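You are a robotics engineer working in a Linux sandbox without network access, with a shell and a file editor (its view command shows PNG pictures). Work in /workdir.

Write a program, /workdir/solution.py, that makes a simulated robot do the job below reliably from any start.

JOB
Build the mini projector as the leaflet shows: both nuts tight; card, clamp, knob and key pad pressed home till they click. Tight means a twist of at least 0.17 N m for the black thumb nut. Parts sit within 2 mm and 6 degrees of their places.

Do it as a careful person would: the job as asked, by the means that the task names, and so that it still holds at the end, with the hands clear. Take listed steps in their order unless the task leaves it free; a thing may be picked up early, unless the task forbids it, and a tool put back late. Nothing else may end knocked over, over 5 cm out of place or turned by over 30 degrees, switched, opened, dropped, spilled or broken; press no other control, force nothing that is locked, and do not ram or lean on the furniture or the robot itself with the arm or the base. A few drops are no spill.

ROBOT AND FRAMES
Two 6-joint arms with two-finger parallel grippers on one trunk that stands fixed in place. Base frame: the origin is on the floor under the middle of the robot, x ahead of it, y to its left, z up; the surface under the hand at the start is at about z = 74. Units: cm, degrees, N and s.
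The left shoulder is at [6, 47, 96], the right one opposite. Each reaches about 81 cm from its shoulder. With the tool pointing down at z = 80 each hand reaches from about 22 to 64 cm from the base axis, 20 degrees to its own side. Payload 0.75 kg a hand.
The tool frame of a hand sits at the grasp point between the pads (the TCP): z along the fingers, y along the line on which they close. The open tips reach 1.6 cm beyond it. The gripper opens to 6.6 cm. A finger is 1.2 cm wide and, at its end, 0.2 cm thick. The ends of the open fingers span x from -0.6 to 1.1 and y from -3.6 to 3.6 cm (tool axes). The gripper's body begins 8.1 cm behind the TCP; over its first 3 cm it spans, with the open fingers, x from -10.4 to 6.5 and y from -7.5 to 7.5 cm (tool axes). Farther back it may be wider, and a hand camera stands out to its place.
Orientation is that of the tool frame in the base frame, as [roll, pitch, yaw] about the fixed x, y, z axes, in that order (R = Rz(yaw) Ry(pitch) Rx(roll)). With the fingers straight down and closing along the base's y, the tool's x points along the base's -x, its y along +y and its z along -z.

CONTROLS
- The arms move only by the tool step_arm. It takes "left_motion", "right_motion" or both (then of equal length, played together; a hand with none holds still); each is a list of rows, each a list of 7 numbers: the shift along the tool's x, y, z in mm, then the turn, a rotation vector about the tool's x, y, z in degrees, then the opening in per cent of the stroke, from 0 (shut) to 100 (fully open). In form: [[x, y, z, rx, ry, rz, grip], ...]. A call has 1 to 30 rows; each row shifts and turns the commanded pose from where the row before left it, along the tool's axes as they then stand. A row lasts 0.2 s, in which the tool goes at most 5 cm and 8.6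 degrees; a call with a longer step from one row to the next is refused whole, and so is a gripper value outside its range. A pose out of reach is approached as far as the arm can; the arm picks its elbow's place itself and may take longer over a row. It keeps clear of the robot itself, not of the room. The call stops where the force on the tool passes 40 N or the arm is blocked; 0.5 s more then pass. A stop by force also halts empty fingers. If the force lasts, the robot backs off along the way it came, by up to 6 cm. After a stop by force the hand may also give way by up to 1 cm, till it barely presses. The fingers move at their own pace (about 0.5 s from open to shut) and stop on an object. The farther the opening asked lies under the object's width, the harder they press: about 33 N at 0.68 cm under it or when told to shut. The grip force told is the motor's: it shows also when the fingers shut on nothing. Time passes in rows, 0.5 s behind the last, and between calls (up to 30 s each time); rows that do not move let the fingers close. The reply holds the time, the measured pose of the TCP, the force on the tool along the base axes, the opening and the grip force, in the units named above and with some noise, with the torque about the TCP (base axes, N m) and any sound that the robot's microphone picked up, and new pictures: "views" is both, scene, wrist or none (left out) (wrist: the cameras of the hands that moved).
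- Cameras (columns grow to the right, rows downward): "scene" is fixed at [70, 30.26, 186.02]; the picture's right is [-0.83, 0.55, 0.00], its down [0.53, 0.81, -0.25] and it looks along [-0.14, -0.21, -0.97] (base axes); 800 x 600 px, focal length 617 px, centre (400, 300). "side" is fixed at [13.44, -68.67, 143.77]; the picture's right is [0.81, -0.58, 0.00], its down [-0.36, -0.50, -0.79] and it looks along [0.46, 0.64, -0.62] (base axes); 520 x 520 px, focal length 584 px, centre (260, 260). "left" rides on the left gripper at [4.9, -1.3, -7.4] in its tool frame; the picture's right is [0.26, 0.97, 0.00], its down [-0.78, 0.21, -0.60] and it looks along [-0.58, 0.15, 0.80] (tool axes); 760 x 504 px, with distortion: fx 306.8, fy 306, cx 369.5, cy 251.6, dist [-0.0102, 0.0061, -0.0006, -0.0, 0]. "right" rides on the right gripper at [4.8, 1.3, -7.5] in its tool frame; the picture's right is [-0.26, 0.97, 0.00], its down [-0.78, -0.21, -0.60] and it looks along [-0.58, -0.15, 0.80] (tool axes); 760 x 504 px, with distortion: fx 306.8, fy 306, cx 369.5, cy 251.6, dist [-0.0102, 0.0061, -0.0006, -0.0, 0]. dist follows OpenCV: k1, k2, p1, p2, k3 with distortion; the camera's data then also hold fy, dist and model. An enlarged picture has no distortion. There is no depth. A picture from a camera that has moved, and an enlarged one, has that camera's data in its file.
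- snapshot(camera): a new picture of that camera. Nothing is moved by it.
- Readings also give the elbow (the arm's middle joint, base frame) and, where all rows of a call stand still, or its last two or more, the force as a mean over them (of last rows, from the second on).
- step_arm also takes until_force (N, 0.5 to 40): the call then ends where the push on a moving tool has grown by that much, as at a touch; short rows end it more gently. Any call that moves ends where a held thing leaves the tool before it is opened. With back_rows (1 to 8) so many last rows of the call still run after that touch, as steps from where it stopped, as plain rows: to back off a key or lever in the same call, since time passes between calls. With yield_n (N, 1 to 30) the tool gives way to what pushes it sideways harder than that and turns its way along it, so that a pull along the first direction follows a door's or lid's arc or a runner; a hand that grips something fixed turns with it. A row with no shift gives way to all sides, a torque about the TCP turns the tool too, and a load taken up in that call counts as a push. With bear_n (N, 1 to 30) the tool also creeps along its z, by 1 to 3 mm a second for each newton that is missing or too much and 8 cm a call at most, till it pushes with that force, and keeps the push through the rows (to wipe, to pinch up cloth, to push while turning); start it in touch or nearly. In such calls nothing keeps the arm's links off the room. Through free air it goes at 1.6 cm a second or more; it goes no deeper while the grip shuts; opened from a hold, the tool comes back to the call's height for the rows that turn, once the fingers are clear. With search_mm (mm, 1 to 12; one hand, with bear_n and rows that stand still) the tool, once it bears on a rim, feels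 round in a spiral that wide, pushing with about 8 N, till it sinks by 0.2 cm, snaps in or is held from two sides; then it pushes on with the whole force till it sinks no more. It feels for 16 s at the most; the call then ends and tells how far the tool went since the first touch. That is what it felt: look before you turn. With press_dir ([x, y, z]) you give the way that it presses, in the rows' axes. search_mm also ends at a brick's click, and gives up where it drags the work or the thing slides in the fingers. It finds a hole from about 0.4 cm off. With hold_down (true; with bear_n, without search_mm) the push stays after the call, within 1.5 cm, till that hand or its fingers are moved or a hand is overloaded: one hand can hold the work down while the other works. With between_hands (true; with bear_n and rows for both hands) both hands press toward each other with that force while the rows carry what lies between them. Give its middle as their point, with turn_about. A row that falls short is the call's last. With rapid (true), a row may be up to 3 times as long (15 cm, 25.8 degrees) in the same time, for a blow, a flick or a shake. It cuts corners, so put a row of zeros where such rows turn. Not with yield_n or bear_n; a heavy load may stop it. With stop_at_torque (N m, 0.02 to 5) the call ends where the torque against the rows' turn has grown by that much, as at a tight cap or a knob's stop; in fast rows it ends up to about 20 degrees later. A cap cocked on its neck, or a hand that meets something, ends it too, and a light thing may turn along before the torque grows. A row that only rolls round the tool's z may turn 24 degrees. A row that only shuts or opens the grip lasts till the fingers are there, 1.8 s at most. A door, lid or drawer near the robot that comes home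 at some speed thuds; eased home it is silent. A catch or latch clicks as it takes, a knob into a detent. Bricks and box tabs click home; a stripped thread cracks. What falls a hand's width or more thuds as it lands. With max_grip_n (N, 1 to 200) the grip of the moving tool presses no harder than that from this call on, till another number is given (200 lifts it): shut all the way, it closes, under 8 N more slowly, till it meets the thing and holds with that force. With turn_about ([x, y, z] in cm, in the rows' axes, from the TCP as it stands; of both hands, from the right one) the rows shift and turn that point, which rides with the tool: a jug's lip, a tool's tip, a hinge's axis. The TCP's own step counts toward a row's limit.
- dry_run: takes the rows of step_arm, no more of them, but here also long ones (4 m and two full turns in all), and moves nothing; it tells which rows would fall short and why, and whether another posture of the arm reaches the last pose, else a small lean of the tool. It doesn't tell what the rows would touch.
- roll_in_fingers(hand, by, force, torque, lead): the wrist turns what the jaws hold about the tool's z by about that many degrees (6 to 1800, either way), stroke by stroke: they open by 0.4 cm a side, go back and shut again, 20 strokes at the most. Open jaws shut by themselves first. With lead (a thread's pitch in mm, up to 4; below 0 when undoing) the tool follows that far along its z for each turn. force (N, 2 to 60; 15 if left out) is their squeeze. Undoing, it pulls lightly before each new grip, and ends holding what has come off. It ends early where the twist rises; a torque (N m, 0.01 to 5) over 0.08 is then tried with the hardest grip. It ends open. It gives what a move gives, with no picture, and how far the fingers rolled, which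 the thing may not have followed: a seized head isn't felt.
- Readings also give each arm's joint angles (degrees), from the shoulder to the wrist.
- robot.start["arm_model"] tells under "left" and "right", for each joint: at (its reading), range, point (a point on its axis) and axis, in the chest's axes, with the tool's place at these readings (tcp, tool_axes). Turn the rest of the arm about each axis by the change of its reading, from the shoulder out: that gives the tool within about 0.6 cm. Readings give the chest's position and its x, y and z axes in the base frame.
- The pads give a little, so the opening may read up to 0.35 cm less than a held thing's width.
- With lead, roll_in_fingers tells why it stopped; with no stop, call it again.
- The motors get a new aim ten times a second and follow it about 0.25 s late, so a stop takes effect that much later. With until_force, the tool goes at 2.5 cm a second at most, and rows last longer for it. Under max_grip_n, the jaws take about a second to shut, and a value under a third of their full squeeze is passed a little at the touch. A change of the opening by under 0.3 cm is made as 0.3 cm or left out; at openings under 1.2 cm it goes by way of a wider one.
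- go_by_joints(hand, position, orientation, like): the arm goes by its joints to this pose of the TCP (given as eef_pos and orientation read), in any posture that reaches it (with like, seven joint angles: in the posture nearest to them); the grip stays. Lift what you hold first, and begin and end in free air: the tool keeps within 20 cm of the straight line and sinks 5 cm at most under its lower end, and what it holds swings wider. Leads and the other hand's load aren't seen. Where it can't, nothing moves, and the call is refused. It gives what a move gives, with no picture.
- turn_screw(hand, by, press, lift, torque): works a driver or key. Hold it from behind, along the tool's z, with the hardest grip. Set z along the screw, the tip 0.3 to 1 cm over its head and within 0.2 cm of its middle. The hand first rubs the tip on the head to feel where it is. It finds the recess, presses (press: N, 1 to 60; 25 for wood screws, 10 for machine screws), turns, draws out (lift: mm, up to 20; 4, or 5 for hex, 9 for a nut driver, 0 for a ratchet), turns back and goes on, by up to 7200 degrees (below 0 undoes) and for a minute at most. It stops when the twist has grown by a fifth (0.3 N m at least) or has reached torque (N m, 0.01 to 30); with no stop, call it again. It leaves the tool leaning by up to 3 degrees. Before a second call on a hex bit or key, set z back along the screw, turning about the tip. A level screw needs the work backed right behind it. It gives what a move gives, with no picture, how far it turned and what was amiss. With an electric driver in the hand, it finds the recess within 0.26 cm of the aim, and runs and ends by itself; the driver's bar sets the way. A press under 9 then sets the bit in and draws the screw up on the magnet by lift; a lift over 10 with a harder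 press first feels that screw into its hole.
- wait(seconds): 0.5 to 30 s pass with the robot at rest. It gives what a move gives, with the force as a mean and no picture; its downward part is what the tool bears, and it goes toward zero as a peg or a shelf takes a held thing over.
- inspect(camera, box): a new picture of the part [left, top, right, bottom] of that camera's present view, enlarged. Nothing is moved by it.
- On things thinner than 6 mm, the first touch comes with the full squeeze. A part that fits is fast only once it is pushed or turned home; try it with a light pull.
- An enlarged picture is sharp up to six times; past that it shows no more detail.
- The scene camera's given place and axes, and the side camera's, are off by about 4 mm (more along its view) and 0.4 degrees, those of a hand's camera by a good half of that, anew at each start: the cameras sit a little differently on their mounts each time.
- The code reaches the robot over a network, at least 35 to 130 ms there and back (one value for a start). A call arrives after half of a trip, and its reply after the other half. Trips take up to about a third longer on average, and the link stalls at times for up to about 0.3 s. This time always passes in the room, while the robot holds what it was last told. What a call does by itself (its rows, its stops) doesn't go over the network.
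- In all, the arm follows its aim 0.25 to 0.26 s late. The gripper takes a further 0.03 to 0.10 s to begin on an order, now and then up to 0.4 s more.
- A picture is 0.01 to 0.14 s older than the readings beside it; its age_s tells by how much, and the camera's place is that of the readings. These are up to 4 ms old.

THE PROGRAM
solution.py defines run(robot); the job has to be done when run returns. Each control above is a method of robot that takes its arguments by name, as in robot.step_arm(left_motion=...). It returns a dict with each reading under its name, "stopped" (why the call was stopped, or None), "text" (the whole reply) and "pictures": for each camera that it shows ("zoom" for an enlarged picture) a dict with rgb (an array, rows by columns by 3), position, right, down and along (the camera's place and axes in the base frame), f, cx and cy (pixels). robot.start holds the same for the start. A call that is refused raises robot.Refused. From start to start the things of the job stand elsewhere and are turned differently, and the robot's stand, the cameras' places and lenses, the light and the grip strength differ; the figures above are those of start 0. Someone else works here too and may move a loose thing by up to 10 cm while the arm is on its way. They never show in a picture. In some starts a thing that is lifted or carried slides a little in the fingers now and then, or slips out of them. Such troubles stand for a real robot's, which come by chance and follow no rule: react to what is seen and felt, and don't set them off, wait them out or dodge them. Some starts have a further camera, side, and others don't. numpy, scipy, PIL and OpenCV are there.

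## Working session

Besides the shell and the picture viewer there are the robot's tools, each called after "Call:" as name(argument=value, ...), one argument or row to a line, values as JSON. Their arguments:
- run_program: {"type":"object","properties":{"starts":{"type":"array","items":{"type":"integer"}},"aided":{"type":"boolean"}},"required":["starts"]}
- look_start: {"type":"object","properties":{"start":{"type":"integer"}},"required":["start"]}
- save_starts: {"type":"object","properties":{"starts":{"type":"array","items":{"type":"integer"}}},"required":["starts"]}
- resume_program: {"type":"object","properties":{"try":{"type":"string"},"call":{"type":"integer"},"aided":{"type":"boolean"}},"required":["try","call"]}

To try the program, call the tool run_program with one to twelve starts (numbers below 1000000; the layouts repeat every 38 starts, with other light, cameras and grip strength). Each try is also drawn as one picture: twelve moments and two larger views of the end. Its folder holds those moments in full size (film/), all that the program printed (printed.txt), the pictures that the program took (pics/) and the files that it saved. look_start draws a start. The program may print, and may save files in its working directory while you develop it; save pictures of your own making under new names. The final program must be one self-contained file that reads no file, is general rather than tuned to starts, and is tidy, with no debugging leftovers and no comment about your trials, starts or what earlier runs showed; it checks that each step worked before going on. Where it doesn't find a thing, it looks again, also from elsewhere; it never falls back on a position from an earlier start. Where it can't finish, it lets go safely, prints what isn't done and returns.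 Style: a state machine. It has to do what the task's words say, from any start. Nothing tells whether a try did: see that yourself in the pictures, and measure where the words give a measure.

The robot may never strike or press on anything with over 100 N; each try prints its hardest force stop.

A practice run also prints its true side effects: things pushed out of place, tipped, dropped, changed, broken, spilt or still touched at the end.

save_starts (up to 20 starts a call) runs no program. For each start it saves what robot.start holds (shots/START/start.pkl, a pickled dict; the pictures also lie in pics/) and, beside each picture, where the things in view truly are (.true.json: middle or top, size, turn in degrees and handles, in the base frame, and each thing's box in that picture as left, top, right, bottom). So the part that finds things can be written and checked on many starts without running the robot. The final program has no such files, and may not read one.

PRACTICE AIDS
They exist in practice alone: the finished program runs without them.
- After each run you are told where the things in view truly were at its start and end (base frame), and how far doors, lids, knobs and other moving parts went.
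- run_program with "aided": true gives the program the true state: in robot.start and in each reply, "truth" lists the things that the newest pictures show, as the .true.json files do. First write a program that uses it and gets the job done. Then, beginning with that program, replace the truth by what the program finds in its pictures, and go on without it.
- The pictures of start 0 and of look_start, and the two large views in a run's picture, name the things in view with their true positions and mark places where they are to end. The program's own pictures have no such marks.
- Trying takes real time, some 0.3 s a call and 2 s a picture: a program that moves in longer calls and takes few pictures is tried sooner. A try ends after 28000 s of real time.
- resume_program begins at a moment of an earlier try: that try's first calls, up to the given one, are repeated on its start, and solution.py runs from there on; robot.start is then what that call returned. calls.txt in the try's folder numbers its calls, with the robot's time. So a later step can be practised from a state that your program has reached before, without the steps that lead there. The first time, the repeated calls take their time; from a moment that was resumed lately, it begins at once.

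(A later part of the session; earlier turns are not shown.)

View /tmp/s.png

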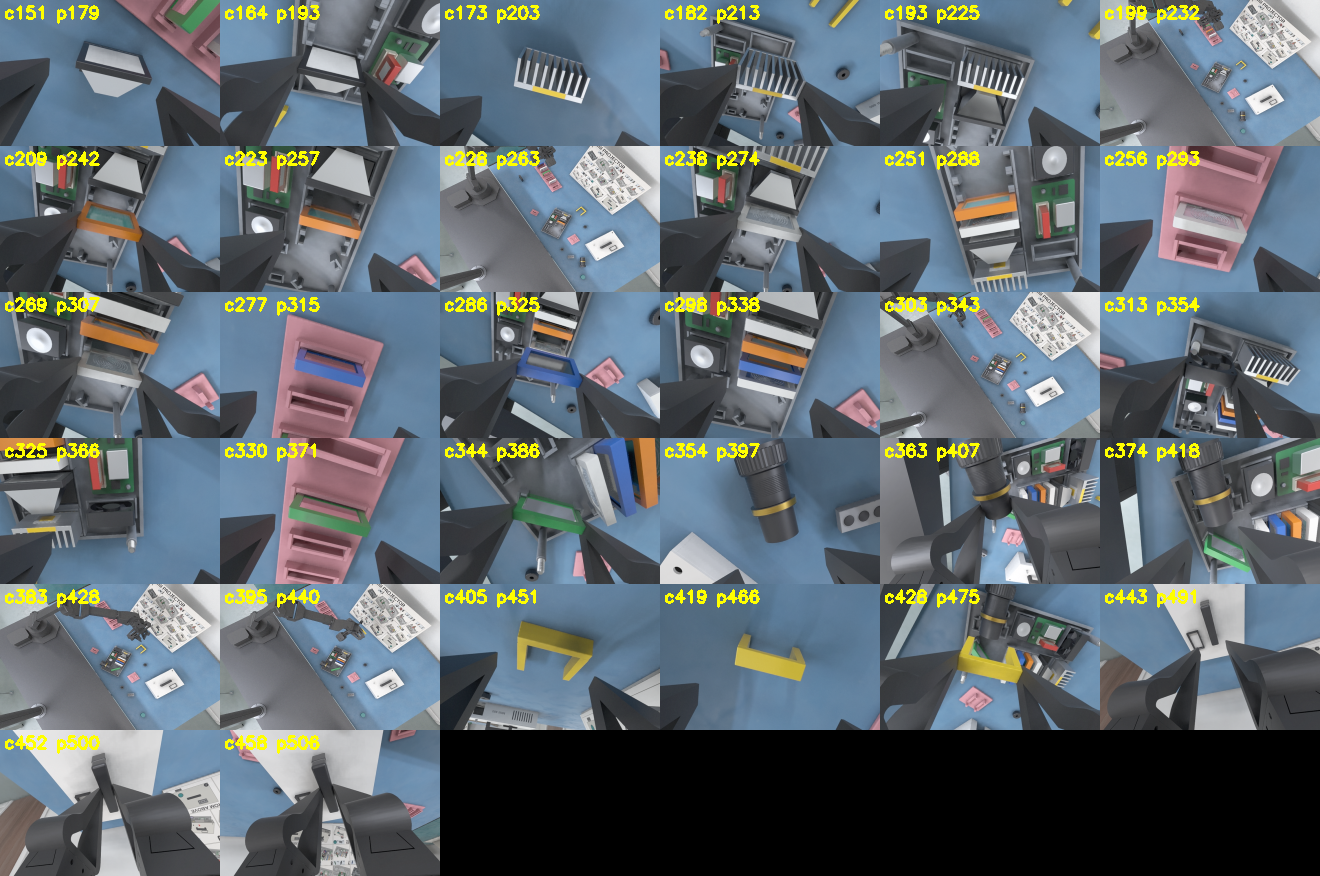

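```bash
cd /workdir; cat src/10_geom.py src/46_hunt.py src/45_match.py
```

```text
import collections
import contextlib
import copy
import functools
import itertools
import math
import types

import cv2
import numpy as np
from scipy.spatial import ConvexHull, KDTree
from scipy.spatial.transform import Rotation

TABLE = 74.0
HANDS = ("left", "right")
UP = np.array([0.0, 0.0, 1.0])
DEG = math.pi / 180


# ---------------------------------------------------------------- rigid poses (4 x 4, cm)

def shift(x=0.0, y=0.0, z=0.0):
    T = np.eye(4)
    T[:3, 3] = x, y, z
    return T


def turn(axis, degrees):
    """Rotation about the x (0), y (1) or z (2) axis."""
    c, s = math.cos(degrees * DEG), math.sin(degrees * DEG)
    i, j = (axis + 1) % 3, (axis + 2) % 3
    T = np.eye(4)
    T[i, i] = T[j, j] = c
    T[i, j], T[j, i] = -s, s
    return T


def inv(T):
    out = np.eye(4)
    out[:3, :3] = T[:3, :3].T
    out[:3, 3] = -T[:3, :3].T @ T[:3, 3]
    return out


def apply(T, points):
    return np.asarray(points) @ T[:3, :3].T + T[:3, 3]


def from_twist(v):
    """Pose from a shift (cm) and a rotation vector (radians)."""
    T = np.eye(4)
    T[:3, :3] = cv2.Rodrigues(np.asarray(v[3:6], float))[0]
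    T[:3, 3] = v[:3]
    return T


def tipping(a, b):
    """The shortest turn that takes one unit vector to another."""
    return from_twist(np.r_[0, 0, 0, unit(np.cross(a, b) + (1e-6, 0, 0)) * math.acos(np.clip(a @ b, -1, 1))])


def to_twist(T):
    return np.r_[T[:3, 3], Rotation.from_matrix(T[:3, :3]).as_rotvec()]


def adjoint(T):
    """Carries a twist from the frame's own axes and origin to those of its parent."""
    A = np.kron(np.eye(2), T[:3, :3])
    A[:3, 3:] = np.cross(T[:3, 3], T[:3, :3].T).T
    return A


def blend(A, B, t):
    return A @ from_twist(t * to_twist(inv(A) @ B))


def gap(A, B):
    """Distance (cm) and angle (degrees) between two poses."""
    cos = (np.trace(A[:3, :3].T @ B[:3, :3]) - 1) / 2
    return float(np.linalg.norm(A[:3, 3] - B[:3, 3])), math.acos(min(1.0, max(-1.0, cos))) / DEG


def unit(v):
    v = np.asarray(v, float)
    return v / np.maximum(np.linalg.norm(v, axis=-1, keepdims=True), 1e-12)


def heading(T, axis=0):
    return math.atan2(T[1, axis], T[0, axis]) / DEG


def raised(T, height, way=UP):
    return shift(*height * way) @ T


def drawn_in(hand, T, distance):
    """A pose moved level toward the hand's shoulder."""
    return shift(*distance * unit((SHOULDER[hand] - T[:3, 3])[:2])) @ T


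def tool_down(x, y, z, yaw=0.0, lean=0.0):
    """Tool pose with the fingers down; at yaw 0 the camera side faces the robot."""
    return shift(x, y, z) @ turn(2, yaw) @ turn(1, 180 - lean)


# ---------------------------------------------------------------- arm kinematics

MIRROR = {"left": -1.0, "right": 1.0}
SHOULDER = {"left": np.array([6.0, 47.0, 96.0]), "right": np.array([6.0, -47.0, 96.0])}
ELBOW_AHEAD, ELBOW_UP, FOREARM, HAND_LENGTH = 5.955, 30.0, 30.0, 19.97
UPPER_ARM = math.hypot(ELBOW_AHEAD, ELBOW_UP)
JOINT_LOW = np.array([-120.0, -98.0, 25.0, -100.0, 14.0, -168.0])
JOINT_HIGH = np.array([120.0, 69.3, 172.0, 100.0, 120.0, 168.0])
LINK_MASSES = ((1, 1.3, (2, 0, 15)), (2, 1.1, (15, 0, 0)), (4, 0.4, (2, 0, 0)), (5, 0.7, (8, 0, 1.5)))


def link_frames(hand, q):
    """Frames at the six joints (degrees) and, last, the tool frame."""
    s = MIRROR[hand]
    waist = shift(*SHOULDER[hand]) @ turn(2, s * q[0])
    upper = waist @ turn(1, q[1])
    elbow = upper @ shift(ELBOW_AHEAD, 0, ELBOW_UP) @ turn(1, q[2] - 90)
    fore = elbow @ shift(FOREARM) @ turn(0, s * q[3])
    wrist = fore @ turn(1, q[4])
    palm = wrist @ turn(0, s * q[5])
    return [waist, upper, elbow, fore, wrist, palm, palm @ shift(HAND_LENGTH) @ turn(1, 90)]


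def forward(hand, q):
    return link_frames(hand, q)[-1]


def jacobian(hand, q):
    """Tool motion (cm and radians, base axes) for a radian of each joint."""
    frames = link_frames(hand, q)
    s = MIRROR[hand]
    axes = np.array([F[:3, k] * sign for F, k, sign in zip(frames, (2, 1, 1, 0, 1, 0), (s, 1, 1, s, 1, s))])
    levers = frames[-1][:3, 3] - np.array([F[:3, 3] for F in frames[:6]])
    return np.vstack([np.cross(axes, levers).T, axes.T])


def inverse(hand, T):
    """Joint angles for tool poses (... x 4 x 4), elbow up and wrist bent down; NaN out of reach."""
    s = MIRROR[hand]
    w = T[..., :3, 3] - HAND_LENGTH * T[..., :3, 2] - SHOULDER[hand]
    level, span = np.hypot(w[..., 0], w[..., 1]), np.linalg.norm(w, axis=-1)
    span = np.where((span < UPPER_ARM + FOREARM) & (level > 4), span, np.nan)
    bearing, crank = np.arctan2(w[..., 1], w[..., 0]), math.atan2(ELBOW_AHEAD, ELBOW_UP)
    elbow = np.arccos((span ** 2 - UPPER_ARM ** 2 - FOREARM ** 2) / (2 * UPPER_ARM * FOREARM)) + crank
    lift = np.arccos((span ** 2 + UPPER_ARM ** 2 - FOREARM ** 2) / (2 * UPPER_ARM * span))
    shoulder = math.pi / 2 - np.arctan2(w[..., 2], level) - lift - crank
    cb, sb, cp, sp = np.cos(bearing), np.sin(bearing), np.sin(shoulder + elbow), -np.cos(shoulder + elbow)
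    along = np.einsum("...i,...ij->...j", np.stack([cb * cp, sb * cp, -sp], -1), T[..., :3, :3])
    x, y, z = T[..., 0, 2], T[..., 1, 2], T[..., 2, 2]
    twist = np.arctan2(cb * y - sb * x, -(cb * x + sb * y) * sp - cp * z)
    pitch, roll = np.arccos(np.clip(along[..., 2], -1, 1)), np.arctan2(along[..., 1], -along[..., 0])
    return np.stack([s * bearing, shoulder, elbow, s * twist, pitch, s * roll], -1) / DEG


def strain(hand, T):
    """How awkward tool poses are for an arm: about 0 when at ease, infinite where it cannot go."""
    q = inverse(hand, T)
    allowed = ((q > JOINT_LOW) & (q < JOINT_HIGH)).all(-1)
    stretch, twist, roll = (np.maximum(v, 0) for v in (66 - q[..., 2], abs(q[..., 3]) - 40, abs(q[..., 5]) - 130))
    lean = np.arccos(np.clip(-T[..., 2, 2], -1, 1)) / DEG
    return np.where(allowed, (stretch / 24) ** 3 + (twist / 50) ** 2 + (roll / 50) ** 2 + (lean / 35) ** 2
                    + np.maximum(q[..., 1] - 65, 0) / 2, np.inf)


def gravity_torques(hand, q):
    """Torque (N m) that the arm's own weight puts on each joint."""
    frames, axes = link_frames(hand, q), jacobian(hand, q)[3:].T
    torques = np.zeros(6)
    for link, mass, centre in LINK_MASSES:
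        levers = apply(frames[link], centre) - np.array([F[:3, 3] for F in frames[:link + 1]])
        torques[:link + 1] += (axes[:link + 1] * np.cross(levers, -0.0981 * mass * UP)).sum(1)
    return torques


# ---------------------------------------------------------------- finding a part that may lie anyhow and on anything

HEADINGS = 16
TABLE_TOP = (Shape([box(150, 150, (-5, 0), CLOTH, True)], 100), shift(z=TABLE))


def edge_levels(tones):
    """How clearly each pixel shows an edge across each heading."""
    du, dv = (cv2.Sobel(tones, cv2.CV_32F, 1 - k, k, scale=1 / 8) for k in (0, 1))
    energy = (du ** 2 + dv ** 2).sum(2) + 1e-9
    angles = np.arange(HEADINGS) * 2 * math.pi / HEADINGS
    return np.array([energy / (energy + 0.05 ** 2) * (((math.cos(a) * du + math.sin(a) * dv) ** 2).sum(2) / energy) ** 4 for a in angles])


def novel_edges(view, others, paints):
    """For each paint and heading, where a patch of that paint ends in an edge that the known things do not account for."""
    grid, block = pixel_grid((0, 0), view.size), np.ones((3, 3), np.uint8)
    drawing = tone(cast(view, others, grid.reshape(-1, 2))[3]).reshape(grid.shape[:2] + (3,))
    tones, maps = view.departure + tone(CLOTH), []
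    for k, (seen, known) in enumerate(zip(edge_levels(tones), edge_levels(cv2.GaussianBlur(drawing, (0, 0), 0.6)))):
        inward = -1.3 * np.array([math.cos(2 * math.pi * k / HEADINGS), math.sin(2 * math.pi * k / HEADINGS)])
        inside = cv2.remap(tones, (grid + inward).astype(np.float32), None, cv2.INTER_LINEAR, borderMode=cv2.BORDER_REPLICATE)
        novel = seen * (1 - 0.75 * cv2.dilate(known, block))
        for paint in paints:
            alike = np.exp(-(((inside - tone(0.8 * paint)) / (1.2, 0.35, 0.35)) ** 2).sum(2))
            maps.append(cv2.GaussianBlur(cv2.dilate((novel * (0.3 + 0.7 * alike)).astype(np.float32), block), (0, 0), 0.7))
    return np.array(maps).reshape(HEADINGS, len(paints), *grid.shape[:2])


def aspects(kind, count=110):
    """Turns that show a kind from all sides along +z, leaving out those that look like another."""
    k, found = np.arange(count) + 0.5, []
    for tilt, spin in zip(np.arccos(1 - 2 * k / count) / DEG, 137.508 * k):
        side = turn(1, tilt) @ turn(2, spin)
        if not any((side @ twin)[2, :3] @ other[2, :3] > 0.975 for twin in [*kind.twins, *kind.guises] for other in found):
            found.append(side)
    return found


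def sightings(view, kind, others, centre, reach, count):
    """The poses, within reach (cm) of a place, whose outlines best match the view's unexplained edges."""
    shape, eye = kind.shape, view.pose[:3, 3]
    view = view.shrunk(min(1.0, np.clip(20 / shape.radius, 5.5, 12) / view.scale_at(centre)))
    paints, paint_of = np.unique(shape.colours, axis=0, return_inverse=True)
    pad, middle = int(1.6 * shape.radius * view.scale_at(centre)), view.project(centre)
    maps = np.pad(novel_edges(view, others, paints), ((0, 0), (0, 0), (pad, pad), (pad, pad)), constant_values=0.15)
    places = pixel_grid((0, 0), view.size)[::2, ::2].reshape(-1, 2).astype(int)
    places = places[np.linalg.norm(places - middle, axis=1) < reach * view.scale_at(centre)]
    cells, found = (places[:, 1] + pad) * maps.shape[3] + places[:, 0] + pad, []

    def facing(point):
        return shift(*point) @ tipping(UP, unit(point - eye))

    ahead = facing(centre)
    for side in aspects(kind) if len(places) else ():
        side = side @ shift(*-shape.centre)
        edges = Outline(view, shape, ahead @ side, [], 2000)
        pick = thin(len(edges.uv), 70)
        flip = np.where(cast(view, [(shape, ahead @ side)], edges.uv[pick] - 1.3 * edges.normal[pick])[0] == 0, 1, -1)[:, None]
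        normal = edges.normal[pick] * flip
        paint = paint_of.ravel()[cast(view, [(shape, ahead @ side)], edges.uv[pick] - 1.3 * normal)[1]]
        for angle in range(0, 360, 15) if len(pick) > 10 else ():
            points = apply(ahead @ turn(2, angle) @ side, shape.samples[edges.index[pick]])
            u, v = np.clip(view.project(points) - middle, -pad, pad - 1).round().astype(int).T
            way = np.round((np.arctan2(normal[:, 1], normal[:, 0]) / DEG + angle) / 360 * HEADINGS).astype(int) % HEADINGS
            offsets = ((way * len(paints) + paint) * maps.shape[2] + v) * maps.shape[3] + u
            scores = edges.weight[pick] @ maps.ravel().take(offsets[:, None] + cells) / edges.weight[pick].sum()
            found.append(((scores.max() - 0.15) * len(edges.uv) ** 0.4, places[scores.argmax()], turn(2, angle) @ side))
    poses = []
    for _, uv, side in sorted(found, key=lambda entry: -entry[0])[:8 * count]:
        pose = facing(view.on_plane(uv, centre[2])) @ side
        if len(poses) < count and not any(kind.alike(pose @ guise, other, 0.25 * shape.radius) for other in poses for guise in kind.guises):
            poses.append(pose)
    return poses


def landed(shape, pose, eye, others):
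    """The pose moved along the eye's ray to where the shape first is clear of the table and of the other things."""
    ray = unit(eye - apply(pose, shape.centre))
    pose = raised(pose, (TABLE - apply(pose, shape.vertices)[:, 2].min()) / ray[2], ray)
    for _ in range(25):
        if clearance(shape, pose, others, 0) > -0.2:
            break
        pose = raised(pose, 0.35, ray)
    return pose


def novelty(view, shape, pose, others):
    """The share of a shape's edges in the picture that the other things would not show without it."""
    edges = Outline(view, shape, pose, others, 300)
    if len(edges.uv) < 8:
        return 0.0
    shown = edges.weight * edge_matches(edges, 2.0)[1].max(1)
    across = (1.0 + 0.07 * edges.scale[:, None]) * edges.normal
    owner, face, _, _ = cast(view, others, np.vstack([edges.uv - across, edges.uv + across]))
    return shown @ np.equal(*(10000 * owner + face).reshape(2, -1)) / (shown.sum() + 1e-6)


def see_through(view, shape, pose, host, others):
    """How clearly the picture shows those edges of a (shape, pose) host that a shape at this pose would hide."""
    centre = apply(inv(host[1]) @ pose, shape.centre)
    edges = Outline(view, *host, others, 500, only=lambda points: np.linalg.norm(points - centre, axis=1) < shape.radius + 3)
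    if len(edges.uv) < 8:
        return 0.0
    across = (1.5 + 0.1 * edges.scale[:, None]) * edges.normal
    owner = cast(view, [(shape, pose)] + others, np.vstack([edges.uv - across, edges.uv + across]))[0]
    hidden = edges.weight * (owner == 0).reshape(2, -1).all(0)
    return hidden @ edge_matches(edges, 2.5)[1].max(1) / (hidden.sum() + 3)


def rating(view, shape, found, others):
    """How far a fit can be believed: by its own edges and colours, by nothing odd showing just round it,
    and by its neither floating nor sinking into anything."""
    room = clearance(shape, found.pose, others + [TABLE_TOP], 2.0)
    width = int(0.12 * view.scale_at(apply(found.pose, shape.centre))) + 1
    rows, columns = np.nonzero(silhouette(view, [(shape, found.pose)], 4 * width) & ~silhouette(view, [(shape, found.pose)], width))
    rows, columns = np.array([rows, columns])[:, thin(len(rows), 500)]
    bare = cast(view, others, np.c_[columns, rows].astype(float))[0] < 0
    spill = (bare & (np.linalg.norm(view.departure[rows, columns, 1:], axis=1) > 0.19)).sum() / max(1, bare.sum(), 0.4 * len(bare))
    colours, own = likeness(view, shape, found.pose, others), min(1.0, 0.15 + 2 * novelty(view, shape, found.pose, others))
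    apart = np.interp(spill, (0, 0.15, 0.3, 0.6), (1, 0.7, 0.7, 0.2))
    return found.merit * own * apart * (0.6 + 0.4 * colours) / math.hypot(1, max(0.0, abs(room) - 0.25) / 0.5)


def suspects(view, kind, others, centre, reach, count=20):
    """The ways in which a part may lie within reach (cm) of a place, as (rating, fit), the best first.
    With nothing near enough to prop it up, it lies flat on the table."""
    shape, eye, found = kind.shape, view.pose[:3, 3], []
    for pose in sightings(view, kind, others, centre, reach, count):
        pose = landed(shape, pose, eye, others)
        propped = clearance(shape, pose, others, 0.5) < 0.5
        if not propped:
            pose = landed(shape, kind.levelled(pose), eye, [])
        ray = np.r_[unit(apply(pose, shape.centre) - eye), 0, 0, 0]
        depth = (0.3 if propped else 0.03) * np.outer(ray, ray)
        tried = fit(view, shape, pose, spread(0.2, 0.2, 8 if propped else 1, 8) + depth, others, count=1)
        if tried.merit > 0.1:
            tried.cov = tried.cov + depth
            found.append((rating(view, shape, tried, others), tried))
    return distinct(kind, found)


def distinct(kind, rated):
    """The (rating, fit) pairs that do not look like a better one, the best first."""
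    kept = []
    for value, found in sorted(rated, key=lambda pair: -pair[0]):
        if value > 0 and not any(kind.alike(found.pose @ guise, other.pose, 0.4) for _, other in kept for guise in kind.guises):
            kept.append((value, found))
    return kept


def cross_check(looks, shape, found):
    """A fit improved in each of several looks (view, other things) in turn, and its rating in them all."""
    ratings = []
    for view, others in looks * 2:
        tried = fit(view, shape, found.pose, 1.5 * found.cov + spread(0.1, 0.1, 1, 2), others, count=2)
        found = found if tried.cov is None else tried
        ratings.append(rating(view, shape, found, others) if found is tried else 0.0)
    return np.mean(ratings[len(looks):]), found


def in_sight(view, others, shape, pose):
    """Whether a fair part of a shape shows past the other things."""
    return len(Outline(view, shape, pose, others, 3000).uv) > 0.35 * len(Outline(view, shape, pose, [], 3000).uv)


# ---------------------------------------------------------------- telling things from the cloth and from each other

def squash(departure):
    """Colour departures pressed into the unit ball, with shade counting for little."""
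    departure = departure * np.array([0.22, 1, 1], np.float32)
    return departure / np.sqrt((departure ** 2).sum(-1, keepdims=True) + 0.09)


def silhouette(view, items, margin=0):
    mask = np.zeros(view.rgb.shape[:2], np.uint8)
    for shape, pose in items:
        local = apply(inv(view.pose) @ pose, shape.vertices)
        uv = np.clip(view.pixels(local), -2e4, 2e4).astype(np.int32)
        for a, b in zip(shape.vertex_start, shape.vertex_start[1:]):
            if local[a:b, 2].min() > 0.3:
                cv2.fillConvexPoly(mask, cv2.convexHull(uv[a:b]), 1)
    return cv2.dilate(mask, np.ones((2 * margin + 1,) * 2, np.uint8)) > 0


def pixel_grid(low, high):
    return np.stack(np.meshgrid(np.arange(low[0], high[0]), np.arange(low[1], high[1])), -1).astype(float)


class Matcher:
    """Slides drawings of posed shapes over the free part of a view."""

    def __init__(self, view, free):
        self.view, self.pad = view, int(view.size.max() // 3)
        self.seen = squash(view.departure) * free[..., None]
        signal = np.dstack([2 * self.seen, -1.0 * free]).astype(np.float32)
        self.signal = np.pad(signal, ((self.pad,) * 2, (self.pad,) * 2, (0, 0)))

    def slide(self, parts, pose, reach):
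        """The best pose within reach (pixels) and how much of the picture the parts explain there."""
        view, items = self.view, [(shape, pose @ T) for shape, T in parts]
        corners = np.vstack([view.project(apply(T, shape.vertices)) for shape, T in items])
        low = np.maximum(np.floor(corners.min(0)).astype(int), reach - self.pad)
        high = np.minimum(np.ceil(corners.max(0)).astype(int) + 1, view.size + self.pad - reach)
        if (high <= low).any():
            return 0.0, pose
        grid = pixel_grid(low, high)
        drawing = squash(tone(cast(view, items, grid.reshape(-1, 2))[3]) - tone(CLOTH)).reshape(grid.shape[:2] + (3,))
        drawing = np.dstack([drawing, (drawing ** 2).sum(2)]).astype(np.float32)
        (left, top), (right, bottom) = low + self.pad - reach, high + self.pad + reach
        _, gain, _, step = cv2.minMaxLoc(cv2.matchTemplate(self.signal[top:bottom, left:right], drawing, cv2.TM_CCORR))
        centre = apply(pose, parts[0][0].centre)
        return gain, shift(*view.on_plane(view.project(centre) + step - reach, centre[2]) - centre) @ pose


def likeness(view, shape, pose, others):
    """How well the picture's colours agree with the shape's, from 0 to 1."""
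    corners = view.project(apply(pose, shape.vertices))
    uv = np.random.default_rng(0).uniform(corners.min(0), corners.max(0), (900, 2))
    uv = uv[view.inside(uv)]
    owner, _, _, colour = cast(view, [(shape, pose)] + others, uv)
    columns, rows = np.round(uv[owner == 0]).astype(int).T
    if len(rows) < 10:
        return 0.0
    error = squash(view.departure[rows, columns]) - squash(tone(colour[owner == 0]) - tone(CLOTH))
    return float(np.exp(-(error ** 2).sum(1) / 0.25).mean())
```

```bash
cd /workdir && grep -n "#" solution.py | grep -v "^[0-9]*:# ---" | head -20; grep -n -i "start\b\|trial\|earlier run\|debug" solution.py | head -40
```

```text
1577:    # -- measuring known things
1663:    # -- finding missing things
1789:    # -- finding parts that have fallen
2289:    # -- moving about
2393:    # -- finding things
2477:    # -- deciding
2551:    # -- taking
2620:    # -- placing
2920:    # -- when something went wrong
244:        planes, colours, edges, wire, self.face_start, self.vertex_start = [], [], [], [], [0], [0]
249:                edges.append(links + np.repeat([self.vertex_start[-1], self.face_start[-1]], 2))
252:            self.face_start.append(self.face_start[-1] + len(faces))
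253:            self.vertex_start.append(self.vertex_start[-1] + len(solid.points))
275:        return min(far, float(np.maximum.reduceat(self.planes[:, :3] @ points.T + self.planes[:, 3:], self.face_start[:-1]).min()))
506:        colours = np.repeat([solid.colour for solid in shape.solids], np.diff(shape.vertex_start), axis=0)
730:        corners, starts = view.pixels(local), shape.vertex_start[:-1]
739:            a, b = shape.face_start[s], shape.face_start[s + 1]
772:        solid = np.digitize(face, shape.face_start).reshape(2, -1)
773:        own = (owner == 0).reshape(2, -1) & (solid == np.digitize(shape.links[index, 2], shape.face_start))
810:def offset(shape, start, pose):
811:    centre = apply(start, shape.centre)
812:    return to_twist(shift(*-centre) @ pose @ inv(start) @ shift(*centre))
838:    def rate(trials, table):
839:        u = np.clip(trials @ steps_u + (cells + 0.5), 0, width - 1).astype(np.int32)
840:        v = np.clip(trials @ steps_v + (cells + 0.5), 0, width - 1).astype(np.int32)
841:        return table.ravel().take(base + v * width + u).sum(1) - 0.004 * (trials ** 2).sum(1)
845:    trials = (rng.standard_normal((2500, 6)) * 1.25).astype(np.float32)
846:    trials[0] = 0
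850:            copies = np.repeat(trials, 1000 // len(trials), 0)
851:            trials = np.vstack([trials, copies + rng.standard_normal(copies.shape) @ jitter.T]).astype(np.float32)
852:        scores = rate(trials, table)
855:            best.append((scores.max(), trials[scores.argmax()]))
856:            apart = trials - best[-1][1]
858:        trials = np.array([t for _, t in best])
865:    def __init__(self, pose, cov=None, start=None, prior=None, merit=0.0):
866:        self.pose, self.cov, self.start, self.prior, self.merit = pose, cov, start, prior, merit
870:        return Fit(motion @ self.pose, self.cov, motion @ self.start, self.prior, self.merit)
884:def refine(view, shape, pose, start, cov, others, reaches, limit=400, only=None):
885:    """Robust least squares on the edges, with the prior (start, cov)."""
894:        drift, delta = offset(shape, start, pose), np.zeros(6)
905:    drift = offset(shape, start, pose)
907:    return Fit(pose, np.linalg.inv(info), start, cov, quality * len(rows) / (len(rows) + 10) - 0.002 * drift @ prior @ drift)
910:def fit(view, shape, start, cov, others=(), riders=(), count=3, only=None):
915:    rough = rough_poses(view, shape, start, cov, context(start), count, only)
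916:    tried = [refine(view, shape, T, start, cov, context(T), (9,), 200, only) for T in rough]
918:        return Fit(start)
920:    return refine(view, shape, best.pose, start, cov, context(best.pose), (6, 3.5), only=only)
936:        for a, b in zip(shape.vertex_start, shape.vertex_start[1:]):
1280:        self.take(robot.start)
```

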